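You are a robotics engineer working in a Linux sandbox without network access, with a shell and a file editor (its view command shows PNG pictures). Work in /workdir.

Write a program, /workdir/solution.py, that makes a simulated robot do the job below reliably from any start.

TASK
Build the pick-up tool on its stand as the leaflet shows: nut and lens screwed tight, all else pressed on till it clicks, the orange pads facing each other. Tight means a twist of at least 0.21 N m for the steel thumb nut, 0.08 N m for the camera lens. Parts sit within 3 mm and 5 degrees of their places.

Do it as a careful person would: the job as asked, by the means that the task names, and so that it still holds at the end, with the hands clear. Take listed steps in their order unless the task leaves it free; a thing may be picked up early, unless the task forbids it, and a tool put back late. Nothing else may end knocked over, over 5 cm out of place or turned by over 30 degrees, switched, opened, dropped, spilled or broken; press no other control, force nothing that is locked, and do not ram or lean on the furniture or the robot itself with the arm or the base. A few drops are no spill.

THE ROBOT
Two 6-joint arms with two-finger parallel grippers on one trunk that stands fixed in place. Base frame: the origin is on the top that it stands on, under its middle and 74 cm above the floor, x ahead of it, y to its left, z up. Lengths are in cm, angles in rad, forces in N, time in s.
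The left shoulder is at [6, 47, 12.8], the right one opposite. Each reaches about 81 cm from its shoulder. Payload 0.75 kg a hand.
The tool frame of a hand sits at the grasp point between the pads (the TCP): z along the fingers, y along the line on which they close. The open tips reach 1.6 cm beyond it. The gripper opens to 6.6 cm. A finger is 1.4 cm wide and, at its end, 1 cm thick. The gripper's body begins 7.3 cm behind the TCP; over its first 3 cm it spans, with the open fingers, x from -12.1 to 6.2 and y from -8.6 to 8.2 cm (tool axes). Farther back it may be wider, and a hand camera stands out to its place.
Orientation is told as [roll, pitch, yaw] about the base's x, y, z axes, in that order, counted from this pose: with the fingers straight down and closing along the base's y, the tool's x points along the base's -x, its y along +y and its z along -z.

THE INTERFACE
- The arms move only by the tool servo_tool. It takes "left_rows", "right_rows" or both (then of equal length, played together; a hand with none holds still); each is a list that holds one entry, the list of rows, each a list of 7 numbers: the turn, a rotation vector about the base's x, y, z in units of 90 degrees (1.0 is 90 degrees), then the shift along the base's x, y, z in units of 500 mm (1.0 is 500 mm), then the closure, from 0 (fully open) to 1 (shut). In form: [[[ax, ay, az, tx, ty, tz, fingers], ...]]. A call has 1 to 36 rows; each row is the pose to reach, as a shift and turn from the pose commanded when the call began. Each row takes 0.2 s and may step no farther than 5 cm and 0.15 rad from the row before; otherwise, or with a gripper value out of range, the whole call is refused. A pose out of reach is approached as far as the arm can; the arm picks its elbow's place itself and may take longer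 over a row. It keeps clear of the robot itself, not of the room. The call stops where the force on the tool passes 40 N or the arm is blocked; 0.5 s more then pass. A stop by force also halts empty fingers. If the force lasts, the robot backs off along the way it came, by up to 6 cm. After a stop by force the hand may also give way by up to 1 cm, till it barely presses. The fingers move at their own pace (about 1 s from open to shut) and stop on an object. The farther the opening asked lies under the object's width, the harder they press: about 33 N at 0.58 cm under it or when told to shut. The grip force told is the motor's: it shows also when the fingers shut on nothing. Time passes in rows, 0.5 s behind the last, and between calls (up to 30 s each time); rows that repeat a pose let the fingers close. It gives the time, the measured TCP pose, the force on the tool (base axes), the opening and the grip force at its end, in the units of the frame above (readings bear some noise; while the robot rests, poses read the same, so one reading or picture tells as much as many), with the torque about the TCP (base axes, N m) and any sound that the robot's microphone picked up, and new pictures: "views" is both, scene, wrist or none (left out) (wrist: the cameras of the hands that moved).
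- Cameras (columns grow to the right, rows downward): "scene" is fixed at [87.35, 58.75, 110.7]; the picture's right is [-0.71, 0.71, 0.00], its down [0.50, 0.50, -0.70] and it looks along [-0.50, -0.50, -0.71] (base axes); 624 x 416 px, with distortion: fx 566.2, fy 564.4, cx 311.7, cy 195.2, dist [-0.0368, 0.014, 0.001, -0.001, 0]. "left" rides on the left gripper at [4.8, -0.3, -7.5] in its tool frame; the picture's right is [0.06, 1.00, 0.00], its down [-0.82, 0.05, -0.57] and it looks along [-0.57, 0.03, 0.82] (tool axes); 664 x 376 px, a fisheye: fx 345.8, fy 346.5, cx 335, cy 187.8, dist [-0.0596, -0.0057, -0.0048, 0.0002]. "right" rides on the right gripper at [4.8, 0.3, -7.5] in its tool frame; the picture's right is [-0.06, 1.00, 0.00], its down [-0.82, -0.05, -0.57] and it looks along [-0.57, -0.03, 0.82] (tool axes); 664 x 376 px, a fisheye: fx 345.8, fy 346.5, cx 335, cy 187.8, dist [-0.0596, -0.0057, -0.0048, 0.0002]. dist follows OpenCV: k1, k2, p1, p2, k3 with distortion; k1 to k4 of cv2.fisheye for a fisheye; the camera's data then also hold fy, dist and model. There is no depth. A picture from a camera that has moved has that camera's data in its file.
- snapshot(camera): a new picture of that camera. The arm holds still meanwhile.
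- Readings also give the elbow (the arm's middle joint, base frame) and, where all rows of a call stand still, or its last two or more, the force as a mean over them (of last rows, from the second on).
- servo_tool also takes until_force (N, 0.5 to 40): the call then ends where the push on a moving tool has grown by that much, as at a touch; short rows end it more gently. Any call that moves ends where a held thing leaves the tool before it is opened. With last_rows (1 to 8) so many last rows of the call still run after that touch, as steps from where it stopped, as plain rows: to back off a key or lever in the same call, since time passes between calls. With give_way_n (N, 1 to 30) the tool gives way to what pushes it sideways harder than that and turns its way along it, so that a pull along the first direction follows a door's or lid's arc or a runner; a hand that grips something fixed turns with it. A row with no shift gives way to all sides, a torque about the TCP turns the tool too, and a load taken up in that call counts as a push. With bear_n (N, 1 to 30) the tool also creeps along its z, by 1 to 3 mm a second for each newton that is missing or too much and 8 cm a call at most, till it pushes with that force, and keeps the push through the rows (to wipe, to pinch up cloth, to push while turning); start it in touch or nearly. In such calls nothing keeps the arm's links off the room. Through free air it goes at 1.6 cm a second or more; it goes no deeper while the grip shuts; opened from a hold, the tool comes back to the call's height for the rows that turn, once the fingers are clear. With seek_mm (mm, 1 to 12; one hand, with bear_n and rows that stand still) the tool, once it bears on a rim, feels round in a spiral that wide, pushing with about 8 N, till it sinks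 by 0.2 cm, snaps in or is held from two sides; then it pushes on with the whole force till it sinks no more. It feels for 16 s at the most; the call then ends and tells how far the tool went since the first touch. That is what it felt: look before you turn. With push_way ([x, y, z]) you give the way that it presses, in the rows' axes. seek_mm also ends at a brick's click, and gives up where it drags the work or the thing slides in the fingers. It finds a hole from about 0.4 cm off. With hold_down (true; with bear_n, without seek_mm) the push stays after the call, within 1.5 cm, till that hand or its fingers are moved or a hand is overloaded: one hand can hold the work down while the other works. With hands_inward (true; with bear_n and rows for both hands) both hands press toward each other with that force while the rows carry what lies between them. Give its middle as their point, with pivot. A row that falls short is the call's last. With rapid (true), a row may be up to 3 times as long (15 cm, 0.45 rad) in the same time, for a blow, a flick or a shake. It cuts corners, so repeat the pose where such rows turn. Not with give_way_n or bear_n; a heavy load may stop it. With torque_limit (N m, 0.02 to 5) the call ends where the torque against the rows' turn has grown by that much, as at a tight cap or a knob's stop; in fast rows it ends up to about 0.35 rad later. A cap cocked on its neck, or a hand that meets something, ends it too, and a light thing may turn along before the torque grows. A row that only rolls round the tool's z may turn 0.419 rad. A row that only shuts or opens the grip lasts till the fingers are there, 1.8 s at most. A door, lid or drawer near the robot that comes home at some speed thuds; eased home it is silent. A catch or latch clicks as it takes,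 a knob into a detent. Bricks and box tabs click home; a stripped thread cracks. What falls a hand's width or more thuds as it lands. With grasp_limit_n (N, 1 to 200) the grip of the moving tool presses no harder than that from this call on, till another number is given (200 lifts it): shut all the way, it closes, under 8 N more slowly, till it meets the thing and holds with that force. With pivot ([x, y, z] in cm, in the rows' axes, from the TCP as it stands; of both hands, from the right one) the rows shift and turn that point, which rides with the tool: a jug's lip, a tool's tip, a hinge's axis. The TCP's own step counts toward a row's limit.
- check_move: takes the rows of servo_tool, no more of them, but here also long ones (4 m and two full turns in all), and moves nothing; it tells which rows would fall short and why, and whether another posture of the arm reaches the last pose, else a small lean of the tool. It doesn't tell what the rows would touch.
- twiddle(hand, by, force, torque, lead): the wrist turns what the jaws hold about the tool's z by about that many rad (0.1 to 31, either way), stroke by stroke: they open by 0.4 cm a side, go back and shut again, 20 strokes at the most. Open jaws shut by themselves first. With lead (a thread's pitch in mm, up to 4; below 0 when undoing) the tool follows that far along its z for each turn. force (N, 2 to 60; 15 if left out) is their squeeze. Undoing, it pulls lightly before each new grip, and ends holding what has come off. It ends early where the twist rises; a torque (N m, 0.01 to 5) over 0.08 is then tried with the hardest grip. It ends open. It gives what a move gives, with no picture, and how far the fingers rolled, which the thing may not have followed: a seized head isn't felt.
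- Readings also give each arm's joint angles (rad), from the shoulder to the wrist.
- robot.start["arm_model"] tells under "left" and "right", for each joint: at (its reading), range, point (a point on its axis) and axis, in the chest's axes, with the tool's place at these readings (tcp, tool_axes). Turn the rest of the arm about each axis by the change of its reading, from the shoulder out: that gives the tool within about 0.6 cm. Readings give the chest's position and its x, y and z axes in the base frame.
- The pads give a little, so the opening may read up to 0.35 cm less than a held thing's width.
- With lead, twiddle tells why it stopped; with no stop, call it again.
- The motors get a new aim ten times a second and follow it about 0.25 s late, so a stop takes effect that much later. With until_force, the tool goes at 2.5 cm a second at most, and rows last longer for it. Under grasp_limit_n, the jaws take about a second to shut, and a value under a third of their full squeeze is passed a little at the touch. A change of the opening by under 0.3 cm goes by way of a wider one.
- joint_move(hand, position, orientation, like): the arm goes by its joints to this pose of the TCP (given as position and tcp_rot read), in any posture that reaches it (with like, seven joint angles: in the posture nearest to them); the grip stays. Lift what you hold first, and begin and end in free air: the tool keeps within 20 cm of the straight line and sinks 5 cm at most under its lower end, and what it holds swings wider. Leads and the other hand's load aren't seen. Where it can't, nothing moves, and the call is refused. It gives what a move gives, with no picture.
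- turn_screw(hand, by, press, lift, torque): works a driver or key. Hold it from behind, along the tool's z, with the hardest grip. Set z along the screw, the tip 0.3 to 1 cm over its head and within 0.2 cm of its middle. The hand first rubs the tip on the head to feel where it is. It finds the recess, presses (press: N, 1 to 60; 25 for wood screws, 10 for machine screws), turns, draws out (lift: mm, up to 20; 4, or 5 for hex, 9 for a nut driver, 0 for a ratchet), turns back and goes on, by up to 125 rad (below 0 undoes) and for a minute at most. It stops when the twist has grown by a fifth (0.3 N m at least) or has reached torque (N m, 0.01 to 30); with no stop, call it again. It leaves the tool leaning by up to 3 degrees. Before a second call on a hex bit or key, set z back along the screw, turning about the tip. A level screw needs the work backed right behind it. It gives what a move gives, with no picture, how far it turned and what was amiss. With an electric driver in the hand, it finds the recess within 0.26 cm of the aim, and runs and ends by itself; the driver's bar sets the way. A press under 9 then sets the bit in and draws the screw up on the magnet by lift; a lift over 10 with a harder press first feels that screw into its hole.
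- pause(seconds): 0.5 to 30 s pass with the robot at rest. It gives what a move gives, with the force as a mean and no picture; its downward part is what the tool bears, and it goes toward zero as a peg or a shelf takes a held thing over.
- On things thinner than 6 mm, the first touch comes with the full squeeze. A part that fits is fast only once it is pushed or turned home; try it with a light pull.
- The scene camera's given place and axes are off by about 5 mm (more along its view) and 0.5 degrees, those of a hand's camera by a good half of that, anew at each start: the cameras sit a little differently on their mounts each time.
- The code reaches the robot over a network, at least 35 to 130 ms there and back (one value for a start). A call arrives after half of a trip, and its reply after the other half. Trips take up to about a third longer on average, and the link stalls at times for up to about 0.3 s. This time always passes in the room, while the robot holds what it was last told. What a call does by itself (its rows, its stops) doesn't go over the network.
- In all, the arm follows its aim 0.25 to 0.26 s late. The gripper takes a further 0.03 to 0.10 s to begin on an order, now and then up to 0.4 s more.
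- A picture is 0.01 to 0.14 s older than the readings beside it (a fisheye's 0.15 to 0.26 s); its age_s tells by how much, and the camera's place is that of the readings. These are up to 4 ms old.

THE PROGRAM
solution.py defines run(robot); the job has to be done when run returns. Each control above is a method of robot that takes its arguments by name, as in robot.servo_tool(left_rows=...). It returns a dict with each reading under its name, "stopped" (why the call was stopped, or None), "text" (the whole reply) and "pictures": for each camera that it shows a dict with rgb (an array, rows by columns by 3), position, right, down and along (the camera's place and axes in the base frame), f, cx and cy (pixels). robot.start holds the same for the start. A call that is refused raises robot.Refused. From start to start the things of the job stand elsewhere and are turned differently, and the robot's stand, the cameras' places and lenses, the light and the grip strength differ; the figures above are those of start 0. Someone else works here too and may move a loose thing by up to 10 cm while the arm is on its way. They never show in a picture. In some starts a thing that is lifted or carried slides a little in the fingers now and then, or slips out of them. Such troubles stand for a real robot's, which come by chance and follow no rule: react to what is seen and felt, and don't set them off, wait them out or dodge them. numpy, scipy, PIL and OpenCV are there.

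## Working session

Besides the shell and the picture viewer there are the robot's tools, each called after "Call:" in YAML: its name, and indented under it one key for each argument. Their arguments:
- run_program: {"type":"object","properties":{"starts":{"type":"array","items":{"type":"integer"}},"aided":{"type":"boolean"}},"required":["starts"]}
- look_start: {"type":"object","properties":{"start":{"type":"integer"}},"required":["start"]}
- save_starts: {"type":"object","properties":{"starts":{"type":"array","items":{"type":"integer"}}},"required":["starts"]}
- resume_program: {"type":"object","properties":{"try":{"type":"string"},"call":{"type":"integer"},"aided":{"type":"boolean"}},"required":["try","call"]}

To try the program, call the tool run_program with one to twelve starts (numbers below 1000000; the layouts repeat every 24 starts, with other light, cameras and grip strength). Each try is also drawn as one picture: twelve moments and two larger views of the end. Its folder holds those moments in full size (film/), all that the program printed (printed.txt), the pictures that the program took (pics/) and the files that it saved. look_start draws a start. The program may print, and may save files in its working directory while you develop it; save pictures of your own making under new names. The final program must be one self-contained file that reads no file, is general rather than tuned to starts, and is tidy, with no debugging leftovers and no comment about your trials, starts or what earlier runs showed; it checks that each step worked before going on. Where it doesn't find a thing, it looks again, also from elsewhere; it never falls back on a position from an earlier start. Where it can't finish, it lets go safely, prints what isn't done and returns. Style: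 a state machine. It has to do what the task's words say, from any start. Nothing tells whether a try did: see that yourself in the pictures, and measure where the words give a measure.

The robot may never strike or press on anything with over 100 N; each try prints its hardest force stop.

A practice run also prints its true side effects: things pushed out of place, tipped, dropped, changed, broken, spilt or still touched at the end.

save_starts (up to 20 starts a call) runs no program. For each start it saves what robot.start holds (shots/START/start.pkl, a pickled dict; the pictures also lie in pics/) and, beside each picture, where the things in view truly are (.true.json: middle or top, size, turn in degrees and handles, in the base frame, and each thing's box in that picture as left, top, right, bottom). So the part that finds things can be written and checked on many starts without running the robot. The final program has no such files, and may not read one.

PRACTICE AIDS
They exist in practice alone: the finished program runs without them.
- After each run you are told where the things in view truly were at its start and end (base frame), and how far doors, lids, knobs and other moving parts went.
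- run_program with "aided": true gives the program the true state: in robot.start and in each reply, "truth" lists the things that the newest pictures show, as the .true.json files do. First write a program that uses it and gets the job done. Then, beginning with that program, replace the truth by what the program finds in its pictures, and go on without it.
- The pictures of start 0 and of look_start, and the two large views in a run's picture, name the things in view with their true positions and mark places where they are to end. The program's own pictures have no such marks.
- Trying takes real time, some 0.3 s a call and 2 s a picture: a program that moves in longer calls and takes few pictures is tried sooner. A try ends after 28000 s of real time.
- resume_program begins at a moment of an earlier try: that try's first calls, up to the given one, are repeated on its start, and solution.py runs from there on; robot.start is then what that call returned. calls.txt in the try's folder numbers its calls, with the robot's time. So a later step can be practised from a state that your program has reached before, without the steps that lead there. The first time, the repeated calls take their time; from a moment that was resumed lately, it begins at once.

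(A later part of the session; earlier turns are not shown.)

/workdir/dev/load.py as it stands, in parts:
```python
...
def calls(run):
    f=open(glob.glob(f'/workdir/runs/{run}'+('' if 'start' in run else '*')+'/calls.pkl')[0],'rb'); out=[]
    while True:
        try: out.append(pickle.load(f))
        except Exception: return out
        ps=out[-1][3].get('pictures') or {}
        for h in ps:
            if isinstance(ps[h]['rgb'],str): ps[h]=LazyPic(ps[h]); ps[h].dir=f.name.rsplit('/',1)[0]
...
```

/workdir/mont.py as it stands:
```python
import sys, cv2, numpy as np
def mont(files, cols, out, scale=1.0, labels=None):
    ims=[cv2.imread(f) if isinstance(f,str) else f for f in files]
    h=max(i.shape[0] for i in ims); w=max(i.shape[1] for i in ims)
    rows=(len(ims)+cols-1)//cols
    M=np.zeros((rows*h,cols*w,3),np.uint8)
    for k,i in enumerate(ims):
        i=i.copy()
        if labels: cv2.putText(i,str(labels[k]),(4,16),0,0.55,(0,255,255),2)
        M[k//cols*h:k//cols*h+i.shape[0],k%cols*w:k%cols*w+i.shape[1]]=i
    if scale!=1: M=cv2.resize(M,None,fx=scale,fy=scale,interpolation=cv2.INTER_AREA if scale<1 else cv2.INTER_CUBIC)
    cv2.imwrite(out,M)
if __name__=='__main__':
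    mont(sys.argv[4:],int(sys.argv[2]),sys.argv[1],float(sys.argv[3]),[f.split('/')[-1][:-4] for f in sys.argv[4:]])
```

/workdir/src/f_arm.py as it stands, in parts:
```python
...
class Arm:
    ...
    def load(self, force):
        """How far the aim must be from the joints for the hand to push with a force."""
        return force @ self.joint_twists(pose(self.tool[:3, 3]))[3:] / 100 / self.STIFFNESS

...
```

Call:
run_program:
  starts: [168,169,170,173,174,179,180,182,183,188,190,157]
  aided: true

```text
start 168: the program ran to its end; ended at 1408 s after 969 calls; force stops 0; side effects: none; picture: runs/049_start168/film.png
truly, at the start (base frame, cm): adapter plate middle [30.9, -27.9, 1.2], turned 90.0 degrees; steel thumb nut middle [14.2, -26.6, 1.0], turned 6.0 degrees; red air coupling middle [-3.2, 17.2, 1.3], turned -99.0 degrees; blue air coupling middle [36.2, 1.9, 1.3], turned 97.0 degrees; black camera middle [9.1, -5.8, 2.5], turned -27.0 degrees; camera lens middle [21.7, -17.2, 1.8], turned 10.0 degrees; ring light middle [5.6, -30.5, 0.8], turned -20.0 degrees; white diffuser middle [12.5, 7.7, 0.6], turned -93.0 degrees; gripper body middle [5.9, 21.1, 2.0], turned 51.0 degrees; vacuum block middle [21.9, 16.2, 3.1], turned -149.0 degrees; gripper finger middle [36.6, -2.0, 2.2], turned -12.0 degrees; suction cup middle [9.9, 29.3, 1.0], turned 104.0 degrees; gripper finger middle [13.4, -0.3, 2.2], turned 26.0 degrees; suction cup middle [33.1, 13.3, 1.0], turned -17.0 degrees; finger rest middle [20.8, 26.0, 0.7], turned 90.0 degrees
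truly, at the end (base frame, cm): adapter plate middle [22.4, 1.1, 5.5], turned 90.0 degrees; steel thumb nut middle [22.3, 1.0, 7.6], turned 178.0 degrees; red air coupling middle [26.2, -1.5, 6.4], turned -81.0 degrees; blue air coupling middle [26.2, 1.9, 6.5], turned 96.0 degrees; black camera middle [22.4, -5.5, 7.6], turned 180.0 degrees; camera lens middle [22.4, -5.5, 11.3], turned 131.0 degrees; white diffuser middle [22.4, -5.5, 13.0], turned 103.0 degrees; gripper body middle [24.1, 7.3, 7.1], turned 90.0 degrees; vacuum block middle [19.0, 7.2, 8.2], turned -90.0 degrees; gripper finger middle [24.1, 8.7, 11.3], turned -90.0 degrees; suction cup middle [19.0, 8.8, 11.5], turned 17.0 degrees; gripper finger middle [24.1, 5.8, 11.3], turned 90.0 degrees; suction cup middle [19.0, 5.6, 11.5], turned -179.0 degrees; finger rest middle [20.8, 26.0, 0.7], turned 90.0 degrees
[969 1408s] The tool is built.
[969 1408s] END real 2225

start 169: the program ran to its end; ended at 1329 s after 858 calls; force stops 0; side effects: none; picture: runs/049_start169/film.png
truly, at the start (base frame, cm): adapter plate middle [8.8, 24.7, 1.2], turned 53.0 degrees; steel thumb nut middle [38.9, 17.3, 1.0], turned 53.0 degrees; red air coupling middle [32.8, -28.6, 1.3], turned 6.0 degrees; blue air coupling middle [35.9, -23.0, 1.3], turned -66.0 degrees; black camera middle [23.3, 21.0, 2.5], turned -14.0 degrees; camera lens middle [23.6, -7.0, 1.8], turned -105.0 degrees; ring light middle [31.8, 16.3, 0.8], turned -81.0 degrees; white diffuser middle [19.4, -21.4, 0.6], turned -179.0 degrees; gripper body middle [2.2, -18.4, 2.0], turned 135.0 degrees; vacuum block middle [26.4, -52.9, 3.1], turned 68.0 degrees; gripper finger middle [23.6, -34.1, 2.2], turned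 68.0 degrees; suction cup middle [27.1, -24.3, 1.0], turned -48.0 degrees; gripper finger middle [9.6, -20.8, 2.2], turned 43.0 degrees; suction cup middle [31.0, -16.7, 1.0], turned 68.0 degrees; finger rest middle [14.2, -31.0, 0.7], turned -90.0 degrees; leaflet middle [51.6, -9.2, 13.3], turned -94.0 degrees
truly, at the end (base frame, cm): adapter plate middle [12.8, -6.1, 5.5], turned -90.0 degrees; steel thumb nut middle [12.7, -6.0, 7.6], turned -167.0 degrees; red air coupling middle [8.9, -3.5, 6.4], turned -177.0 degrees; blue air coupling middle [8.9, -6.9, 6.4], turned 114.0 degrees; black camera middle [12.7, 0.5, 7.6], turned 90.0 degrees; camera lens middle [12.7, 0.5, 11.3], turned -129.0 degrees; ring light middle [12.7, 0.5, 12.4], turned -112.0 degrees; white diffuser middle [12.7, 0.5, 13.0], turned -102.0 degrees; gripper body middle [11.0, -12.3, 7.1], turned -90.0 degrees; vacuum block middle [16.1, -12.2, 8.2], turned -90.0 degrees; gripper finger middle [11.0, -13.7, 11.3], turned 89.0 degrees; suction cup middle [16.1, -10.6, 11.5], turned 120.0 degrees; gripper finger middle [11.0, -10.8, 11.3], turned -90.0 degrees; suction cup middle [16.1, -13.8, 11.5], turned -6.0 degrees; finger rest middle [14.2, -31.0, 0.7], turned -90.0 degrees; leaflet middle [51.6, -9.2, 13.3], turned -94.0 degrees
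[391 646s] Trouble: the camera is not where it was.
[858 1329s] The tool is built.
[858 1329s] END real 2061

start 170: the program ran to its end; ended at 1483 s after 988 calls; force stops 0; side effects: none; picture: runs/049_start170/film.png
truly, at the start (base frame, cm): adapter plate middle [4.2, 18.1, 1.2], turned -98.0 degrees; steel thumb nut middle [34.8, -1.5, 1.0], turned 118.0 degrees; red air coupling middle [36.9, -11.4, 1.3], turned 116.0 degrees; blue air coupling middle [27.9, 16.1, 1.3], turned 130.0 degrees; black camera middle [41.3, 19.1, 2.5], turned -55.0 degrees; camera lens middle [27.8, 5.3, 1.8], turned -47.0 degrees; ring light middle [16.6, 23.7, 0.8], turned -102.0 degrees; white diffuser middle [19.2, 13.9, 0.6], turned -22.0 degrees; gripper body middle [1.0, -15.8, 2.0], turned 166.0 degrees; vacuum block middle [24.9, -1.9, 3.1], turned 93.0 degrees; gripper finger middle [25.2, -39.0, 2.2], turned 92.0 degrees; suction cup middle [9.3, -34.0, 1.0], turned -90.0 degrees; gripper finger middle [12.2, -22.7, 2.2], turned -109.0 degrees; suction cup middle [36.0, -40.1, 1.0], turned 149.0 degrees; leaflet middle [50.8, -7.9, 13.3], turned -88.0 degrees; finger rest middle [14.2, -31.0, 0.7], turned -90.0 degrees
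truly, at the end (base frame, cm): adapter plate middle [12.7, -6.1, 5.5], turned -90.0 degrees; steel thumb nut middle [12.7, -6.0, 7.6], turned -41.0 degrees; red air coupling middle [8.9, -3.5, 6.4], turned -65.0 degrees; blue air coupling middle [8.9, -6.9, 6.4], turned 114.0 degrees; black camera middle [12.7, 0.5, 7.6], turned -179.0 degrees; camera lens middle [12.7, 0.5, 11.3], turned -106.0 degrees; ring light middle [12.7, 0.5, 12.4], turned 46.0 degrees; white diffuser middle [12.7, 0.5, 13.0], turned 142.0 degrees; gripper body middle [11.0, -12.3, 7.1], turned -90.0 degrees; vacuum block middle [16.1, -12.3, 8.2], turned 90.0 degrees; gripper finger middle [11.0, -13.7, 11.3], turned 90.0 degrees; suction cup middle [16.1, -13.9, 11.5], turned 16.0 degrees; gripper finger middle [11.0, -10.8, 11.3], turned -90.0 degrees; suction cup middle [16.1, -10.7, 11.5], turned -122.0 degrees; finger rest middle [14.2, -31.0, 0.7], turned -90.0 degrees; leaflet middle [50.8, -7.9, 13.3], turned -88.0 degrees
[988 1483s] The tool is built.
[988 1483s] END real 2264

start 173: the program ran to its end; ended at 337 s after 186 calls; force stops 0; side effects: none; picture: runs/049_start173/film.png
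truly, at the start (base frame, cm): adapter plate middle [6.9, 15.6, 1.2], turned 2.0 degrees; steel thumb nut middle [9.5, -19.3, 1.0], turned -167.0 degrees; red air coupling middle [19.9, 26.8, 1.3], turned -140.0 degrees; blue air coupling middle [21.8, -42.9, 1.3], turned 158.0 degrees; black camera middle [15.3, 33.9, 2.5], turned -39.0 degrees; camera lens middle [38.4, 16.8, 1.8], turned 96.0 degrees; ring light middle [22.2, 13.1, 0.8], turned -166.0 degrees; white diffuser middle [29.2, 3.2, 0.6], turned 68.0 degrees; gripper body middle [20.7, -23.7, 2.0], turned 116.0 degrees; vacuum block middle [32.1, -27.9, 3.1], turned -115.0 degrees; gripper finger middle [3.9, -12.8, 2.2], turned 15.0 degrees; suction cup middle [24.9, -9.3, 1.0], turned 155.0 degrees; gripper finger middle [19.2, 5.8, 2.2], turned 31.0 degrees; suction cup middle [24.9, -15.1, 1.0], turned -114.0 degrees; leaflet middle [49.4, -14.3, 13.3], turned -93.0 degrees; finger rest middle [14.2, -31.0, 0.7], turned -90.0 degrees
truly, at the end (base frame, cm): adapter plate middle [6.9, 15.6, 1.2], turned 2.0 degrees; steel thumb nut middle [9.5, -19.3, 1.0], turned -167.0 degrees; red air coupling middle [19.9, 26.8, 1.3], turned -140.0 degrees; blue air coupling middle [21.8, -42.9, 1.3], turned 158.0 degrees; black camera middle [15.3, 33.9, 2.5], turned -39.0 degrees; camera lens middle [38.4, 16.8, 1.8], turned 96.0 degrees; ring light middle [22.2, 13.1, 0.8], turned -166.0 degrees; white diffuser middle [29.2, 3.2, 0.6], turned 68.0 degrees; gripper body middle [20.7, -23.7, 2.0], turned 116.0 degrees; vacuum block middle [32.1, -27.9, 3.1], turned -115.0 degrees; gripper finger middle [3.9, -12.8, 2.2], turned 15.0 degrees; suction cup middle [24.9, -9.3, 1.0], turned 155.0 degrees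; gripper finger middle [19.2, 5.8, 2.2], turned 31.0 degrees; suction cup middle [24.9, -15.1, 1.0], turned -114.0 degrees; finger rest middle [14.2, -31.0, 0.7], turned -90.0 degrees; leaflet middle [49.4, -14.3, 13.3], turned -93.0 degrees
[184 332s] Not found: stand
[186 337s] Not mounted: plate, nut, blue coupling, red coupling, vacuum block, gripper body, camera, lens, cup, cup, finger, finger, ring light, diffuser
[186 337s] END real 598

start 174: the program ran to its end; ended at 907 s after 563 calls; force stops 0; side effects: none; picture: runs/049_start174/film.png
truly, at the start (base frame, cm): adapter plate middle [12.8, 29.0, 1.2], turned -33.0 degrees; steel thumb nut middle [34.7, -10.1, 1.0], turned 41.0 degrees; red air coupling middle [24.8, 2.3, 1.3], turned -74.0 degrees; blue air coupling middle [37.0, -23.4, 1.3], turned 81.0 degrees; black camera middle [12.6, 15.3, 2.5], turned -117.0 degrees; camera lens middle [25.1, 10.0, 1.8], turned 123.0 degrees; ring light middle [35.8, 11.2, 0.8], turned 115.0 degrees; white diffuser middle [40.4, 34.5, 0.6], turned -8.0 degrees; gripper body middle [3.3, -16.3, 2.0], turned -44.0 degrees; vacuum block middle [25.7, -6.5, 3.1], turned 96.0 degrees; gripper finger middle [16.2, -13.6, 2.2], turned 88.0 degrees; suction cup middle [10.2, -35.1, 1.0], turned 176.0 degrees; gripper finger middle [20.0, -42.7, 2.2], turned -91.0 degrees; suction cup middle [25.5, -29.4, 1.0], turned 163.0 degrees; leaflet middle [51.5, 4.6, 13.3], turned -90.0 degrees; finger rest middle [14.2, -26.0, 0.7], turned -90.0 degrees
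truly, at the end (base frame, cm): adapter plate middle [12.8, -1.1, 5.5], turned -90.0 degrees; steel thumb nut middle [12.7, -1.0, 7.6], turned 77.0 degrees; red air coupling middle [9.0, 1.5, 6.4], turned -104.0 degrees; blue air coupling middle [9.0, -1.9, 6.4], turned -95.0 degrees; black camera middle [12.6, 15.3, 2.5], turned -117.0 degrees; camera lens middle [25.1, 10.0, 1.8], turned 123.0 degrees; ring light middle [35.8, 11.2, 0.8], turned 115.0 degrees; white diffuser middle [40.4, 34.5, 0.6], turned -8.0 degrees; gripper body middle [11.6, -27.2, 1.4], turned 145.0 degrees; vacuum block middle [16.1, -7.2, 8.2], turned 90.0 degrees; gripper finger middle [16.2, -13.6, 2.2], turned 88.0 degrees; suction cup middle [10.2, -35.1, 1.0], turned 176.0 degrees; gripper finger middle [20.0, -42.7, 2.2], turned -91.0 degrees; suction cup middle [25.5, -29.4, 1.0], turned 163.0 degrees; finger rest middle [17.1, -26.6, 0.7], turned -75.0 degrees; leaflet middle [51.5, 4.6, 13.3], turned -90.0 degrees
[365 579s] Trouble: the gripper body slipped out of the right hand.
[561 902s] Not found: gripper body
[563 907s] Not mounted: gripper body, camera, lens, cup, cup, finger, finger, ring light, diffuser
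[563 907s] END real 1442

start 179: the program ran to its end; ended at 1236 s after 818 calls; force stops 0; side effects: none; picture: runs/049_start179/film.png
truly, at the start (base frame, cm): adapter plate middle [17.0, -15.2, 1.2], turned -35.0 degrees; red air coupling middle [11.4, 22.0, 1.3], turned 172.0 degrees; blue air coupling middle [29.1, 16.4, 1.3], turned -55.0 degrees; black camera middle [35.0, -29.2, 2.5], turned -49.0 degrees; camera lens middle [12.1, 1.4, 1.8], turned -179.0 degrees; ring light middle [20.9, -30.6, 0.8], turned 0.0 degrees; white diffuser middle [1.5, -20.2, 0.6], turned 177.0 degrees; gripper body middle [28.5, 37.9, 2.0], turned 103.0 degrees; vacuum block middle [16.0, 13.5, 3.1], turned 169.0 degrees; gripper finger middle [15.4, 26.7, 2.2], turned 36.0 degrees; suction cup middle [35.5, 26.6, 1.0], turned -85.0 degrees; gripper finger middle [6.7, 11.3, 2.2], turned -33.0 degrees; suction cup middle [34.0, 16.3, 1.0], turned 96.0 degrees; finger rest middle [20.8, 26.0, 0.7], turned 90.0 degrees
truly, at the end (base frame, cm): adapter plate middle [22.3, 1.1, 5.5], turned 90.0 degrees; steel thumb nut middle [22.3, 1.0, 7.6], turned 30.0 degrees; red air coupling middle [26.2, -1.5, 6.4], turned 67.0 degrees; blue air coupling middle [26.2, 1.9, 6.4], turned 94.0 degrees; black camera middle [22.4, -5.5, 7.6], turned -90.0 degrees; camera lens middle [22.4, -5.5, 11.3], turned -71.0 degrees; ring light middle [22.4, -5.5, 12.4], turned -59.0 degrees; white diffuser middle [22.4, -5.6, 13.0], turned -137.0 degrees; gripper body middle [24.1, 7.3, 7.1], turned 90.0 degrees; vacuum block middle [19.0, 7.2, 8.2], turned 90.0 degrees; gripper finger middle [24.1, 8.7, 11.3], turned -90.0 degrees; suction cup middle [19.0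, 5.6, 11.5], turned 140.0 degrees; gripper finger middle [24.1, 5.8, 11.3], turned 90.0 degrees; suction cup middle [19.0, 8.8, 11.5], turned -69.0 degrees; finger rest middle [20.8, 26.0, 0.7], turned 90.0 degrees
[818 1236s] The tool is built.
[818 1236s] END real 1933

start 180: the program ran to its end; ended at 1241 s after 893 calls; force stops 0; side effects: none; picture: runs/049_start180/film.png
truly, at the start (base frame, cm): adapter plate middle [13.7, 24.5, 1.2], turned -83.0 degrees; steel thumb nut middle [20.5, -25.5, 1.0], turned -59.0 degrees; red air coupling middle [33.6, -25.5, 1.3], turned -28.0 degrees; blue air coupling middle [22.4, -36.8, 1.3], turned 152.0 degrees; black camera middle [25.2, 37.8, 2.5], turned -19.0 degrees; camera lens middle [20.0, -8.9, 1.8], turned -90.0 degrees; ring light middle [27.0, 23.9, 0.8], turned -147.0 degrees; white diffuser middle [31.0, -17.8, 0.6], turned -20.0 degrees; gripper body middle [4.7, -23.2, 2.0], turned -175.0 degrees; vacuum block middle [27.3, -43.3, 3.1], turned -27.0 degrees; gripper finger middle [28.8, -7.5, 2.2], turned -61.0 degrees; suction cup middle [25.0, -25.0, 1.0], turned 86.0 degrees; gripper finger middle [7.4, -28.1, 2.2], turned -138.0 degrees; suction cup middle [4.5, -15.1, 1.0], turned 125.0 degrees; finger rest middle [14.2, -31.0, 0.7], turned -90.0 degrees; leaflet middle [51.9, -15.3, 13.3], turned -88.0 degrees
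truly, at the end (base frame, cm): adapter plate middle [12.8, -6.0, 5.5], turned -90.0 degrees; steel thumb nut middle [12.7, -6.0, 7.6], turned -18.0 degrees; red air coupling middle [9.0, -3.4, 6.4], turned -135.0 degrees; blue air coupling middle [9.0, -6.8, 6.4], turned 165.0 degrees; black camera middle [12.7, 0.6, 7.6], turned 90.0 degrees; camera lens middle [12.7, 0.6, 11.3], turned -101.0 degrees; ring light middle [12.7, 0.6, 12.3], turned -179.0 degrees; white diffuser middle [12.7, 0.6, 13.0], turned -4.0 degrees; gripper body middle [11.0, -12.2, 7.1], turned -90.0 degrees; vacuum block middle [16.1, -12.1, 8.2], turned 90.0 degrees; gripper finger middle [11.0, -10.7, 11.3], turned -90.0 degrees; suction cup middle [16.1, -10.5, 11.5], turned -92.0 degrees; gripper finger middle [11.0, -13.6, 11.3], turned 90.0 degrees; suction cup middle [16.1, -13.7, 11.5], turned -98.0 degrees; finger rest middle [14.2, -31.0, 0.7], turned -90.0 degrees; leaflet middle [51.9, -15.3, 13.3], turned -88.0 degrees
[893 1241s] The tool is built.
[893 1241s] END real 1940

start 182: the program ran to its end; ended at 1274 s after 829 calls; force stops 0; side effects: none; picture: runs/049_start182/film.png
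truly, at the start (base frame, cm): adapter plate middle [8.2, 23.1, 1.2], turned -118.0 degrees; steel thumb nut middle [23.1, -2.0, 1.0], turned -126.0 degrees; red air coupling middle [-2.3, -13.3, 1.3], turned -45.0 degrees; blue air coupling middle [26.0, -28.9, 1.3], turned 158.0 degrees; black camera middle [33.4, 9.3, 2.5], turned 120.0 degrees; camera lens middle [23.8, 11.7, 1.8], turned 179.0 degrees; ring light middle [32.0, 18.1, 0.8], turned 47.0 degrees; white diffuser middle [23.0, 22.5, 0.6], turned -178.0 degrees; gripper body middle [29.4, -22.2, 2.0], turned -175.0 degrees; vacuum block middle [31.2, -5.1, 3.1], turned 113.0 degrees; gripper finger middle [32.7, -15.9, 2.2], turned 31.0 degrees; suction cup middle [26.0, 3.8, 1.0], turned 129.0 degrees; gripper finger middle [5.8, -14.9, 2.2], turned 18.0 degrees; suction cup middle [22.7, -6.8, 1.0], turned 106.0 degrees; leaflet middle [50.4, -4.9, 13.3], turned -93.0 degrees; finger rest middle [14.2, -26.0, 0.7], turned -90.0 degrees
truly, at the end (base frame, cm): adapter plate middle [12.8, -1.1, 5.5], turned -89.0 degrees; steel thumb nut middle [12.7, -1.0, 7.6], turned -179.0 degrees; red air coupling middle [9.0, 1.5, 6.4], turned -44.0 degrees; blue air coupling middle [9.0, -1.9, 6.4], turned -37.0 degrees; black camera middle [12.7, 5.5, 7.6], turned -89.0 degrees; camera lens middle [12.7, 5.5, 11.3], turned 152.0 degrees; ring light middle [12.7, 5.5, 12.3], turned -178.0 degrees; white diffuser middle [12.7, 5.5, 13.0], turned 167.0 degrees; gripper body middle [11.0, -7.3, 7.1], turned -89.0 degrees; vacuum block middle [16.1, -7.2, 8.2], turned 91.0 degrees; gripper finger middle [11.0, -5.8, 11.3], turned -90.0 degrees; suction cup middle [16.1, -5.6, 11.5], turned -171.0 degrees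; gripper finger middle [11.0, -8.7, 11.3], turned 91.0 degrees; suction cup middle [16.1, -8.8, 11.5], turned -60.0 degrees; finger rest middle [14.2, -26.0, 0.7], turned -90.0 degrees; leaflet middle [50.4, -4.9, 13.3], turned -93.0 degrees
[240 403s] Trouble: the blue coupling is not where it was.
[829 1274s] The tool is built.
[829 1274s] END real 1987

start 183: the program ran to its end; ended at 1361 s after 976 calls; force stops 0; side effects: none; picture: runs/049_start183/film.png
truly, at the start (base frame, cm): adapter plate middle [5.0, 25.7, 1.2], turned 121.0 degrees; steel thumb nut middle [21.4, 17.9, 1.0], turned 151.0 degrees; red air coupling middle [15.1, 10.8, 1.3], turned -105.0 degrees; blue air coupling middle [19.1, -36.5, 1.3], turned 93.0 degrees; black camera middle [23.0, -5.2, 2.5], turned 29.0 degrees; camera lens middle [32.0, 12.2, 1.8], turned 161.0 degrees; ring light middle [21.4, 25.9, 0.8], turned -133.0 degrees; white diffuser middle [24.2, 3.3, 0.6], turned 51.0 degrees; gripper body middle [26.3, -39.5, 2.0], turned 132.0 degrees; vacuum block middle [34.8, -29.9, 3.1], turned 121.0 degrees; gripper finger middle [3.5, -13.2, 2.2], turned -76.0 degrees; suction cup middle [17.4, -19.1, 1.0], turned -113.0 degrees; gripper finger middle [0.9, -30.2, 2.2], turned 34.0 degrees; suction cup middle [5.2, -23.3, 1.0], turned -153.0 degrees; finger rest middle [14.2, -31.0, 0.7], turned -90.0 degrees
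truly, at the end (base frame, cm): adapter plate middle [12.7, -6.0, 5.5], turned -90.0 degrees; steel thumb nut middle [12.7, -6.0, 7.6], turned 65.0 degrees; red air coupling middle [8.9, -3.4, 6.4], turned 176.0 degrees; blue air coupling middle [8.9, -6.8, 6.4], turned 80.0 degrees; black camera middle [12.6, 0.6, 7.6], turned 0.0 degrees; camera lens middle [12.6, 0.6, 11.3], turned -126.0 degrees; ring light middle [12.6, 0.6, 12.4], turned -83.0 degrees; white diffuser middle [12.7, 0.6, 13.0], turned 11.0 degrees; gripper body middle [10.9, -12.2, 7.1], turned 90.0 degrees; vacuum block middle [16.0, -12.2, 8.2], turned -90.0 degrees; gripper finger middle [10.9, -13.6, 11.3], turned 90.0 degrees; suction cup middle [16.0, -13.8, 11.5], turned -82.0 degrees; gripper finger middle [10.9, -10.7, 11.3], turned -91.0 degrees; suction cup middle [16.0, -10.6, 11.5], turned -77.0 degrees; finger rest middle [14.2, -31.0, 0.7], turned -90.0 degrees; leaflet middle [50.7, -6.4, 13.3], turned -94.0 degrees
[168 250s] Trouble: the nut is not where it was.
[681 974s] Trouble: the hand did not get down to the cup.
[750 1060s] Trouble: the hand did not get down to the cup.
[976 1361s] The tool is built.
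[976 1361s] END real 2148

start 188: the program ran to its end; ended at 1421 s after 941 calls; force stops 1, the hardest at 40 N; side effects: none; picture: runs/049_start188/film.png
truly, at the start (base frame, cm): adapter plate middle [13.7, 30.5, 1.2], turned -179.0 degrees; steel thumb nut middle [33.6, 29.6, 1.0], turned 176.0 degrees; red air coupling middle [26.4, -9.2, 1.3], turned -144.0 degrees; blue air coupling middle [7.9, 4.8, 1.3], turned 145.0 degrees; black camera middle [9.5, 13.4, 2.5], turned 112.0 degrees; camera lens middle [32.5, -8.2, 1.8], turned 21.0 degrees; ring light middle [23.2, 11.9, 0.8], turned 70.0 degrees; white diffuser middle [20.1, -14.1, 0.6], turned -6.0 degrees; gripper body middle [22.7, 0.1, 2.0], turned -109.0 degrees; vacuum block middle [39.2, -29.1, 3.1], turned -38.0 degrees; gripper finger middle [19.7, -21.2, 2.2], turned 160.0 degrees; suction cup middle [12.9, -21.2, 1.0], turned -48.0 degrees; gripper finger middle [22.6, -28.0, 2.2], turned -99.0 degrees; suction cup middle [28.6, -19.4, 1.0], turned 87.0 degrees; leaflet middle [47.0, -0.2, 13.3], turned -89.0 degrees; finger rest middle [14.2, -31.0, 0.7], turned -90.0 degrees
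truly, at the end (base frame, cm): adapter plate middle [12.8, -6.0, 5.5], turned -90.0 degrees; steel thumb nut middle [12.7, -6.0, 7.6], turned -137.0 degrees; red air coupling middle [9.0, -3.4, 6.5], turned -84.0 degrees; blue air coupling middle [9.0, -6.8, 6.4], turned 83.0 degrees; black camera middle [12.8, 0.6, 7.6], turned 180.0 degrees; camera lens middle [12.8, 0.6, 11.3], turned -160.0 degrees; ring light middle [12.8, 0.6, 12.3], turned -124.0 degrees; white diffuser middle [12.8, 0.6, 13.0], turned -171.0 degrees; gripper body middle [10.9, -12.2, 7.1], turned -90.0 degrees; vacuum block middle [16.0, -12.2, 8.2], turned -90.0 degrees; gripper finger middle [10.9, -10.8, 11.3], turned -91.0 degrees; suction cup middle [16.0, -13.8, 11.5], turned -134.0 degrees; gripper finger middle [10.9, -13.7, 11.3], turned 89.0 degrees; suction cup middle [16.0, -10.6, 11.5], turned -16.0 degrees; finger rest middle [14.2, -31.0, 0.7], turned -90.0 degrees
[669 1024s] Trouble: the cup is not where it was.
[774 1165s] Trouble: the finger slipped out of the right hand.
[941 1421s] The tool is built.
[941 1421s] END real 2183

start 190: the program ran to its end; ended at 1278 s after 855 calls; force stops 0; side effects: none; picture: runs/049_start190/film.png
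truly, at the start (base frame, cm): adapter plate middle [12.5, 31.5, 1.2], turned 25.0 degrees; steel thumb nut middle [20.5, -3.1, 1.0], turned 12.0 degrees; blue air coupling middle [21.0, -27.4, 1.3], turned 97.0 degrees; black camera middle [47.7, 16.3, 2.5], turned 36.0 degrees; camera lens middle [14.2, 16.4, 1.8], turned -85.0 degrees; ring light middle [31.2, 12.4, 0.8], turned 154.0 degrees; white diffuser middle [31.4, -4.1, 0.6], turned 145.0 degrees; gripper body middle [27.0, -44.8, 2.0], turned 68.0 degrees; vacuum block middle [25.7, -30.8, 3.1], turned -64.0 degrees; gripper finger middle [26.6, -17.8, 2.2], turned 117.0 degrees; suction cup middle [32.6, -14.0, 1.0], turned 106.0 degrees; gripper finger middle [21.0, -35.8, 2.2], turned 27.0 degrees; suction cup middle [38.4, -4.3, 1.0], turned -12.0 degrees; finger rest middle [14.2, -31.0, 0.7], turned -90.0 degrees; leaflet middle [52.3, -12.5, 13.3], turned -91.0 degrees
truly, at the end (base frame, cm): adapter plate middle [12.7, -6.0, 5.5], turned -90.0 degrees; steel thumb nut middle [12.7, -6.0, 7.6], turned -173.0 degrees; red air coupling middle [9.0, -3.4, 6.4], turned -75.0 degrees; blue air coupling middle [8.9, -6.8, 6.4], turned 96.0 degrees; black camera middle [12.8, 0.6, 7.6], turned -91.0 degrees; camera lens middle [12.8, 0.6, 11.3], turned 49.0 degrees; ring light middle [12.8, 0.6, 12.4], turned 125.0 degrees; white diffuser middle [12.8, 0.6, 13.0], turned 56.0 degrees; gripper body middle [10.9, -12.2, 7.1], turned -90.0 degrees; vacuum block middle [16.0, -12.2, 8.2], turned 90.0 degrees; gripper finger middle [10.9, -10.7, 11.3], turned -91.0 degrees; suction cup middle [16.0, -10.6, 11.5], turned -119.0 degrees; gripper finger middle [10.9, -13.6, 11.3], turned 89.0 degrees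; suction cup middle [16.0, -13.8, 11.5], turned -147.0 degrees; finger rest middle [14.2, -31.0, 0.7], turned -90.0 degrees; leaflet middle [52.3, -12.5, 13.3], turned -91.0 degrees
[855 1278s] The tool is built.
[855 1278s] END real 1990

start 157: the program ran to its end; ended at 1513 s after 984 calls; force stops 1, the hardest at 40 N; side effects: none; picture: runs/049_start157/film.png
truly, at the start (base frame, cm): adapter plate middle [26.9, -19.2, 1.2], turned 84.0 degrees; steel thumb nut middle [-1.6, 8.3, 1.0], turned 48.0 degrees; red air coupling middle [27.6, 16.0, 1.3], turned -167.0 degrees; blue air coupling middle [27.9, 10.7, 1.3], turned -73.0 degrees; black camera middle [14.6, -19.5, 2.5], turned -111.0 degrees; camera lens middle [10.6, -33.1, 1.8], turned -30.0 degrees; ring light middle [9.3, -11.0, 0.8], turned 162.0 degrees; white diffuser middle [5.2, -22.7, 0.6], turned -77.0 degrees; gripper body middle [8.1, 5.6, 2.0], turned -136.0 degrees; vacuum block middle [9.1, 19.8, 3.1], turned -70.0 degrees; gripper finger middle [18.3, 31.6, 2.7], turned 156.0 degrees; suction cup middle [0.8, 27.5, 1.0], turned -76.0 degrees; gripper finger middle [8.6, 28.5, 2.2], turned 62.0 degrees; suction cup middle [29.4, 25.7, 1.0], turned -58.0 degrees; finger rest middle [16.7, 30.0, 0.7], turned 90.0 degrees
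truly, at the end (base frame, cm): adapter plate middle [17.4, 5.9, 5.5], turned 90.0 degrees; steel thumb nut middle [17.3, 6.0, 7.6], turned -64.0 degrees; red air coupling middle [21.2, 3.3, 6.4], turned -166.0 degrees; blue air coupling middle [21.2, 6.8, 6.5], turned -60.0 degrees; black camera middle [17.4, -0.7, 7.6], turned -90.0 degrees; camera lens middle [17.4, -0.7, 11.3], turned -89.0 degrees; ring light middle [17.4, -0.7, 12.4], turned -166.0 degrees; white diffuser middle [17.4, -0.6, 13.0], turned -60.0 degrees; gripper body middle [19.2, 12.1, 7.1], turned 90.0 degrees; vacuum block middle [14.1, 12.1, 8.2], turned -90.0 degrees; gripper finger middle [19.2, 10.7, 11.3], turned 90.0 degrees; suction cup middle [14.1, 13.7, 11.5], turned -32.0 degrees; gripper finger middle [19.2, 13.6, 11.3], turned -90.0 degrees; suction cup middle [14.1, 10.5, 11.5], turned 134.0 degrees; finger rest middle [16.6, 30.1, 0.7], turned 91.0 degrees
[815 1268s] Trouble: the finger does not go in.
[984 1513s] The tool is built.
[984 1513s] END real 2378
```

```bash
cd /workdir; cat runs/049_start173/log.txt | cut -c1-220 | head -50; grep -v " see " runs/049_start174/log.txt | cut -c1-240 | sed -n '/gripper body/,$p' | head -70; cat dev/pic.py
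```

```text
[28 70s] SURVEY missing ['diffuser', 'stand']
[28 70s]  hints diff1.27(21,7,0.0,t0) diff1.26(25,0,0.1,t1) stan1.08(6,-5,0.3,t1)
[32 83s]  see plat:10 lens:5 ring:3 cup:83 fing:5 cup:84 
[38 94s]  see plat:93 lens:36 ring:73 fing:72 cup:0 
[38 94s]  inspected>1.07 diff0.71(21,7,0.2,t0) diff0.59(21,7,1.5,t180)
[44 104s]  see lens:14 cup:55 nut:72 grip:56 cup:81 
[50 115s]  see ring:63 fing:86 
[50 115s]  hints diff1.27(25,0,0.0,t1)
[54 119s]  see plat:74 lens:57 ring:64 fing:82 
[58 125s]  see red :82 ring:73 cup:81 vacu:5 
[58 125s]  inspected>1.15 diff1.30(25,0,0.1,t0) diff1.15(25,0,1.6,t178)
[62 130s]  see red :93 
[66 136s]  see came:66 
[70 142s]  see red :80 ring:65 
[70 142s]  hints stan1.12(8,-7,0.5,t1)
[76 154s]  see cup:78 fing:0 fing:19 nut:82 cup:78 
[80 162s]  see cup:84 grip:69 
[80 162s]  hints stan1.05(6,-5,0.2,t1)
[84 169s]  see blue:61 
[88 174s]  see grip:62 rest:49 
[92 178s]  see cup:84 cup:86 diff:1 
[92 178s]  hints stan1.04(6,-7,-0.1,t3)
[96 183s]  see cup:73 fing:5 fing:70 nut:70 cup:74 
[96 183s]  hints stan1.07(8,-6,0.5,t4)
[100 193s]  see cup:75 fing:6 fing:72 nut:81 cup:75 
[106 204s]  see lens:59 ring:66 fing:81 diff:91 
[110 208s]  see red :81 ring:56 came:72 
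[114 213s]  see red :71 came:62 
[118 219s]  see ring:65 fing:79 diff:73 
[124 235s]  see cup:84 nut:86 grip:64 vacu:85 cup:68 diff:9 
[124 235s]  hints stan1.11(6,-5,0.1,t0)
[128 241s]  see grip:70 rest:48 vacu:71 blue:59 
[132 247s]  see cup:72 grip:75 rest:57 vacu:80 cup:67 
[136 251s]  see cup:74 fing:2 grip:63 cup:81 diff:0 
[136 251s]  hints stan1.12(6,-5,0.1,t0)
[142 264s]  see lens:59 ring:62 fing:82 diff:94 
[146 268s]  see red :83 lens:41 ring:69 
[150 274s]  see red :77 lens:58 ring:62 
[154 280s]  see plat:67 lens:55 ring:65 fing:79 diff:77 
[154 280s]  hints stan1.01(8,-7,0.4,t1)
[160 292s]  see cup:74 fing:1 fing:67 nut:82 cup:77 
[164 299s]  see cup:84 fing:1 grip:68 cup:78 diff:0 
[168 306s]  see cup:73 grip:66 vacu:79 blue:75 
[172 311s]  see cup:81 nut:79 grip:61 vacu:82 
[176 315s]  see lens:4 cup:84 fing:1 cup:81 diff:0 
[176 315s]  hints stan1.01(8,-7,0.3,t1)
[180 324s]  see cup:73 fing:9 fing:76 cup:81 
[184 332s]  see cup:49 grip:73 cup:66 
[184 332s]  inspected>0.89 stan0.84(7,-6,0.3,t3)
[184 332s] Not found: stand
[353 554s] == state349 real 947s gripper body [  3. -16.] r c6.9 w2.62 -44/0>90/0 (2s)
[356 563s]  merit gripper body 1.2
[359 568s]  merit gripper body 1.14
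[365 579s]   !  stopped in row 8 (right hand): the held thing left the tool
[365 579s] Trouble: the gripper body slipped out of the right hand.
[395 627s]  hints grip1.01(17,-24,4.7,t179)
[403 639s]  hints grip1.16(10,-29,1.2,t89) grip1.11(18,-29,4.8,t175)
[411 653s]  hints grip1.06(10,-29,0.9,t85) grip1.02(18,-27,5.0,t180)
[419 663s]  hints grip1.15(10,-29,1.3,t89) grip1.11(18,-29,4.8,t175) grip1.01(17,-24,4.7,t179)
[427 684s]  inspected>1.03 grip0.70(18,-28,4.6,t180)
[435 696s]  inspected>1.03 grip0.72(17,-25,4.3,t179)
[463 742s]  hints grip1.09(19,-28,4.7,t177)
[471 752s]  inspected>1.15 grip0.92(18,-28,4.5,t180)
[475 758s]  hints grip1.09(10,-29,0.9,t85) grip1.02(17,-25,4.6,t178)
[483 769s]  hints grip1.06(10,-29,1.0,t87)
[483 769s]  hints grip1.10(10,-29,0.9,t85) grip1.09(19,-28,4.7,t177) grip1.01(17,-25,4.6,t178) grip0.94(13,-25,5.3,t179)
[491 787s]  inspected>0.96 grip0.72(18,-28,4.7,t177) grip0.65(18,-29,2.3,t91) grip0.64(18,-28,0.5,t1)
[499 799s]  inspected>0.96 grip0.69(17,-25,4.2,t178)
[527 843s]  hints grip1.10(20,-27,1.4,t85)
[531 850s]  hints grip1.04(18,-26,4.9,t175)
[539 862s]  inspected>1.15 grip0.72(18,-27,4.9,t180)
[543 868s]  hints grip1.10(20,-27,1.3,t85) grip0.92(13,-25,0.5,t1) grip0.89(18,-24,0.1,t4) grip0.84(42,25,4.8,t180) grip0.79(41,-13,1.3,t91) grip0.79(23,4,2.6,t90)
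[551 887s]  inspected>0.89 grip0.64(18,-26,4.9,t180) grip0.62(18,-26,-0.1,t1)
[561 902s] Not found: gripper body
[563 907s] Not mounted: gripper body, camera, lens, cup, cup, finger, finger, ring light, diffuser
[563 907s] END real 1442
import sys
exec(open('/workdir/dev/load.py').read())
C=calls(sys.argv[1]); ns=[int(a) for a in sys.argv[2:]]
ims=[]
for n in ns:
    while C[n][1]!='snapshot': n+=1
    r=C[n][3]; ims.append((n,np.ascontiguousarray(r['pictures'][C[n][2]['camera']]['rgb'][::-1,::-1,::-1])))
mont([i for _,i in ims],2,'/workdir/v/m.png',1,[n for n,_ in ims])
```

```bash
cd /workdir && cat src/g_find.py
```

```text
# ----------------------------------------------------------------------------------------
# Finding things: painting the models and comparing them with a picture
# ----------------------------------------------------------------------------------------


def tint(rgb):
    """Colours as their difference from the bench's, with hue counting for more than brightness."""
    def parts(c):
        total = c.sum(-1, keepdims=True) + 30
        return np.concatenate([0.4 * np.log(total), c @ np.array([[3, -1.5], [0, 3], [-3, -1.5]], c.dtype) / total], -1)
    difference = (parts(rgb) - parts(TABLE_COLOUR)).astype(np.float32)
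    return difference / np.sqrt(1 + (difference ** 2).sum(-1, keepdims=True) / 0.8)


FACE_TINTS = tint(FACE_COLOURS)
SURE = 1.1


def paint(shape, at, camera, rays):
    """How far off each of the camera's rays meets the shape, and the tint that it has there."""
    back = inverse(at) @ camera
    reach, piece, _, light = shape.shade(back[:3, 3], rays.reshape(-1, 3) @ back[:3, :3].T, at[2, :3])
    tints = blend(FACE_TINTS[shape.material[piece]], light)
    return reach.reshape(rays.shape[:-1]), tints.reshape(rays.shape)


def symmetry(kind):
    """In how many turns about its axis a thing looks the same."""
    return len(HANDLING[kind].turns) if kind in HANDLING else 1 + (kind == "rest")


@cache
def resting_poses(kind):
    """The ways in which a thing can lie on the bench, turned every way that looks different; upright first."""
    shape, turns = SHAPES[kind], symmetry(kind)
    middle, sides = shape.middle, shape.high - shape.low
    lying = [np.eye(3)] + [turn(X * np.pi)] * (kind in HANDLING and kind not in ("plate", "finger", "vacuum block"))
    for k in (0, 1)[:1 + (turns <= 2)] if kind in HANDLING and sides[2] > sides[0] / 2 else ():
        points = np.vstack([np.c_[a[:, k], b[:, 2]] for a in (shape.lows, shape.highs) for b in (shape.lows, shape.highs)])
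        hull = cv2.approxPolyDP(cv2.convexHull((points - middle[[k, 2]]).astype(np.float32)), 0.04, True)[:, 0]
        for a, b in zip(hull, np.roll(hull, 1, 0)):
            along = unit(b - a)
            down = np.zeros(3)
            down[[k, 2]] = unit(a - along * (a @ along))
            steady = min(-a @ along, b @ along) > 0.08 * (a @ down[[k, 2]])
            if steady and abs(down[2]) < 0.9 and (turns == 1 or down[k] > 0):
                lying.append(Rotation.align_vectors([-Z], [down])[0].as_matrix())
    poses = []
    for rotation in lying:
        centre = rotation @ middle
        base = pose((-centre[0], -centre[1], -shape.lowest(rotation)), rotation)
        poses.append([flat(0, 0, 0, yaw) @ base for yaw in ROUND[:24 // turns if abs(rotation[2, 2]) > 0.9 else 24]])
    return poses


def tilt_of(at):
    return np.arccos(np.clip(at[2, 2], -1, 1))


def overlap(shape, at, other, there):
    """Whether two things would stand in each other's place."""
    return any(a.distance(apply(inverse(p) @ q, [b.middle]))[0] < 0.3 * b.girth
               for a, p, b, q in ((shape, at, other, there), (other, there, shape, at)))


class Scan:
    """A view, and what of it the things that are known account for."""

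    SIDE = 20

    def __init__(self, view, camera, surroundings):
        self.view, self.camera, self.surroundings = view, camera, surroundings
        self.tints = tint(view.image)
        self.backdrop = np.zeros_like(self.tints)
        self.depth = np.full(view.clear.shape, np.inf)
        self.known, self.blurred = [], {}
        rays = view.lens.grid_rays @ camera[:3, :3].T
        self.off_bench = surroundings.inland_at(camera[:3, 3] + rays * camera[2, 3] / np.maximum(-rays[..., 2:], 1e-3)) < 1

    def explain(self, shape, at):
        lens = self.view.lens
        points = apply(inverse(self.camera) @ at, shape.hull)
        pixels = lens.project(points[unit(points)[:, 2] > 0.3])
        if len(pixels):
            low, high = np.maximum(pixels.min(0) - 3, 0).astype(int), np.maximum(pixels.max(0) + 3, 0).astype(int)
            window = np.s_[low[1]:high[1], low[0]:high[0]]
            reach, tints = paint(shape, at, self.camera, lens.grid_rays[window])
            self.backdrop[window] = np.where((reach < self.depth[window])[..., None], tints, self.backdrop[window])
            self.depth[window] = np.minimum(self.depth[window], reach)
        self.known.append((shape, at))
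        self.blurred = {}

    def behind(self, pitch):
        """The backdrop for a thing with samples so many pixels apart; off the bench, the picture without such things."""
        image = np.where(self.view.clear[..., None], np.minimum(self.view.image, 255), TABLE_COLOUR).astype(np.uint8)
        coarse = cv2.medianBlur(cv2.resize(image, None, fx=0.5 / pitch, fy=0.5 / pitch, interpolation=cv2.INTER_AREA), 23)
        own = cv2.resize(tint(coarse.astype(np.float32)), image.shape[1::-1])
        return np.where((self.off_bench & np.isinf(self.depth))[..., None], own, self.backdrop)

    def layers(self, pitch, small):
        """The picture and the backdrop, as blurred as samples so many pixels apart need them."""
        level = round(2 * np.log2(max(pitch, 1)))
        if (level, small) not in self.blurred:
            clear, pitch = self.view.clear[..., None].astype(np.float32), 2 ** (level / 2)
            layers = ((self.tints, np.sqrt(0.49 * pitch ** 2 - 0.4)), (self.behind(pitch) if small else self.backdrop, np.hypot(0.7 * pitch, 0.6)))
            self.blurred[level, small] = [cv2.GaussianBlur(layer * clear, (0, 0), width) for layer, width in layers]
        return self.blurred[level, small]

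    def blobs(self):
        """Pixels where something stands out from the backdrop on all sides, each with its rough radius."""
        energies = [np.clip(np.linalg.norm(np.subtract(*self.layers(*how)), axis=2) / 0.3 - 0.3, 0, 1) for how in ((1, False), (1.4, True))]
        layers = np.dstack([*energies, self.view.clear.astype(np.float32)])
        for level in range(1, 6):
            layers = cv2.pyrDown(layers)
            smooth = cv2.GaussianBlur(layers, (0, 0), 2.2, borderType=cv2.BORDER_CONSTANT)
            for kind, where in enumerate([1, self.off_bench[::2 ** level, ::2 ** level]][:1 + (level < 3)]):
                energy = (smooth[..., kind] + 0.02) / (smooth[..., 2] + 0.05)
                xx, xy, yy = (cv2.Sobel(energy, -1, 2 - k, k) / 4 for k in range(3))
                response = (-(xx + yy) / 2 - np.hypot((xx - yy) / 2, xy)) * (smooth[..., 2] > 0.5) * where
                for row, column in np.argwhere((response >= cv2.dilate(response, np.ones((5, 5)))) & (response > 0.015)):
                    yield np.array([column, row]) * 2.0 ** level, 3.3 * 2 ** level

    def place(self, pixel, height):
        """Where a thing stands whose middle, so high above its foot, is seen at a pixel."""
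        eye, ray = self.camera[:3, 3], self.camera[:3, :3] @ self.view.lens.rays(pixel)
        spot = eye + ray * (height - eye[2]) / min(ray[2], -1e-3)
        floor = max([0] + [40 - shape.cast(apply(inverse(at), (*spot[:2], 40)), -at[2:3, :3])[0][0] for shape, at in self.known
                           if shape.high[2] < 9])
        return np.r_[(eye + ray * (floor + height - eye[2]) / min(ray[2], -1e-3))[:2], floor]

    def match(self, shape, poses, reach=0):
        """Of some poses about one spot, slid over the picture: the best likeness (1 at most), its pose, the slide."""
        lens, back = self.view.lens, inverse(self.camera)
        pixels = lens.project(np.vstack([apply(back @ at, shape.corners) for at in poses]))
        middle, size = (pixels.max(0) + pixels.min(0)) / 2, np.ptp(pixels, axis=0)
        pitch = max(np.sqrt(size.prod()) / self.SIDE, 0.7)
        counts = np.minimum(size / pitch / 2 + 4, 40).astype(int)
        wide = middle + pitch * np.dstack(np.meshgrid(*(np.arange(-n - reach, n + reach + 1) for n in counts)))
        grid = wide[reach:len(wide) - reach, reach:wide.shape[1] - reach]
        seen, backdrop = (sample(layer, wide) for layer in self.layers(pitch, shape.girth < 5))
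        clear = sample(self.view.clear, wide, cv2.INTER_NEAREST).astype(np.float32)[..., None]
        rays, excess = lens.rays(grid), (seen - backdrop) * clear
        hidden = sample(np.minimum(self.depth, 1e3).astype(np.float32), grid, cv2.INTER_NEAREST)

        def dot(a, b):
            return np.einsum("ijk,ijk->ij", a, b)[..., None]

        picture = np.dstack([excess, backdrop * clear, dot(excess, backdrop), dot(backdrop, backdrop) * clear, dot(excess, excess), clear,
                             clear * np.clip(2 - dot(excess, excess) / 0.04, 0, 1)])
        picture = sliding_window_view(picture.transpose(2, 0, 1).copy(), grid.shape[:2], (1, 2)).reshape(11, -1, grid[..., 0].size)
        best = (0.0, poses[0], np.zeros(2))
        for at in poses:
            depth, tints = paint(shape, at, self.camera, rays)
            solid = (depth < hidden + 0.5).astype(np.float32)
            cover = cv2.GaussianBlur(solid, (0, 0), 0.8).ravel()
            colour = cv2.GaussianBlur(tints * solid[..., None], (0, 0), 0.8).reshape(-1, 3).T
            around = cv2.dilate(solid, cv2.getStructuringElement(cv2.MORPH_ELLIPSE, (7, 7))).ravel()
            agreement = sum(picture[k] @ colour[k] for k in range(3)) - picture[6] @ cover
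            expected = (picture[9] @ (colour ** 2).sum(0) + picture[7] @ cover ** 2
                        - 2 * sum(picture[3 + k] @ (colour[k] * cover) for k in range(3)))
            shown = picture[9] @ around / (around.sum() + 1e-6)
            border = around * (cover < 0.02)
            clean = picture[10] @ border / (picture[9] @ border + 0.05 * border.sum() + 1e-6)
            likeness = (2 * agreement / (expected + picture[8] @ around + 1e-3)
                        * np.clip(2.5 * shown - 0.9, 0, 1) * np.minimum(0.5 + 0.7 * clean, 1))
            k = likeness.argmax()
            if likeness[k] > best[0]:
                best = (likeness[k], at, (np.array(divmod(k, 2 * reach + 1)[::-1]) - reach) * pitch)
        return best

    def settle(self, shape, poses, pixel, reach):
        """The best likeness, and its pose, of a thing that rests in one of these ways near a pixel."""
        spot = self.place(pixel, apply(poses[0], shape.middle)[2])
        likeness, at, slide = self.match(shape, [pose(spot) @ p for p in poses], reach)
        return likeness, pose(-spot) @ at, pixel + slide

    def candidates(self, kinds, upright=True):
        """Likeness, kind and pose for all that the blobs might be, the likeliest first."""
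        found = []
        for pixel, radius in self.blobs():
            ray = self.camera[:3, :3] @ self.view.lens.rays(pixel)
            inland = self.surroundings.inland_at(self.place(pixel, 1.5))
            for kind in (kind for kind in kinds if ray[2] < -0.55 and inland > -SHAPES[kind].radius):
                shape = SHAPES[kind]
                size = shape.girth * self.view.lens.focal[0] * -ray[2] / max(self.camera[2, 3] - shape.middle[2], 3)
                for poses in resting_poses(kind)[:1 if upright else None] if 0.5 < size / radius < 1.7 else ():
                    likeness, at, centre = self.settle(shape, poses[::3], pixel, 5)
                    for step in (15 * DEG, 5 * DEG)[:1 + (len(poses) > 1)]:
                        if likeness > 0.45:
                            turns = [flat(0, 0, 0, k * step) @ at for k in (0, -1, 1)[:len(poses)]]
                            likeness, at, centre = self.settle(shape, turns, centre, 2)
                    if likeness > 0.55:
                        found.append((likeness, kind, pose(self.place(centre, apply(at, shape.middle)[2])) @ at))
        return sorted(found, key=lambda entry: -entry[0])

    def weigh(self, shape, at, doubt):
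        """How well a thing near this pose accounts for the picture's colours and edges, and its refined pose."""
        hiders = [(other, inverse(self.camera) @ there) for other, there in self.known
                  if np.linalg.norm((there - at)[:2, 3]) < other.radius + shape.radius + 6]
        best = (0.0, at)
        for search in (0, 12):
            fit = Fit(self.view, shape, inverse(self.camera) @ best[1], doubt, search, hiders, at[2, 3] < 2.5, up=at[2, :3])
            refined = self.camera @ fit.seen_at
            best = max(best, (self.match(shape, [refined])[0] + 0.5 * fit.support, refined), key=lambda entry: entry[0])
            if not 0.9 < best[0] < 1.2 or shape.girth < 2:
                break
        return best

    def guesses(self, kinds, least, calibrated=True):
        """Merit, kind and pose for what the picture may show; before the arm is calibrated, of upright things only."""
        weighed = []
        for likeness, kind, at in self.candidates(kinds, not calibrated):
            shape = SHAPES[kind]
            if likeness > least - 0.38 and not any(merit > likeness + 0.4 and overlap(shape, at, SHAPES[other], there)
                                                   for merit, other, there in weighed):
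                middle = pose(apply(at, shape.middle))
                for angle in {"finger": QUARTERS, "plate": HALVES, "stand": HALVES}.get(kind, [0]):
                    turned = middle @ flat(0, 0, 0, angle) @ inverse(middle) @ at
                    merit, refined = self.weigh(shape, turned, resting_doubt(turned, 1.5, 8, 0.5, 0.2 if calibrated else 0.6))
                    weighed.append((merit, kind, refined))
        return [guess for guess in weighed if guess[0] > least]

    def reweigh(self, guesses, yaw, shift):
        """Guesses made from another picture, with their merit and pose in this one."""
        weighed = [self.weigh(SHAPES[kind], at, resting_doubt(at, 1.5, yaw, shift, 0.15)) for _, kind, at in guesses]
        return [(merit, kind, at) for (_, kind, _), (merit, at) in zip(guesses, weighed)]


def near(guess, spot):
    _, kind, at = guess
    return np.linalg.norm((apply(at, SHAPES[kind].middle) - spot)[:2]) < 2.5


def distinct(guesses, least):
    """The best guess for each place, the clearest first; a thing is less likely to be found upside down."""
    kept = []
    for merit, kind, at in sorted(guesses, key=lambda guess: 0.03 * (guess[2][2, 2] < -0.8) - guess[0]):
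        if merit > least and not any(overlap(SHAPES[kind], at, SHAPES[other], there) for _, other, there in kept):
            kept.append((merit, kind, at))
    return kept
```

```bash
cd /workdir && cat > dev/pic.py <<'EOF'
import sys
exec(open('/workdir/dev/load.py').read())
C=calls(sys.argv[1]); ns=[int(a) for a in sys.argv[2:]]
ims=[]
for n in ns:
    while not C[n][3].get('pictures'): n+=1
    r=C[n][3]; ims.append((n,np.ascontiguousarray(list(r['pictures'].values())[0]['rgb'][::-1,::-1,::-1])))
mont([i for _,i in ims],2,'/workdir/v/m.png',1,[n for n,_ in ims])
EOF
python3 dev/pic.py 049_start173 4 7 11 14 18 21 25 28
```

```text
(no output)
```

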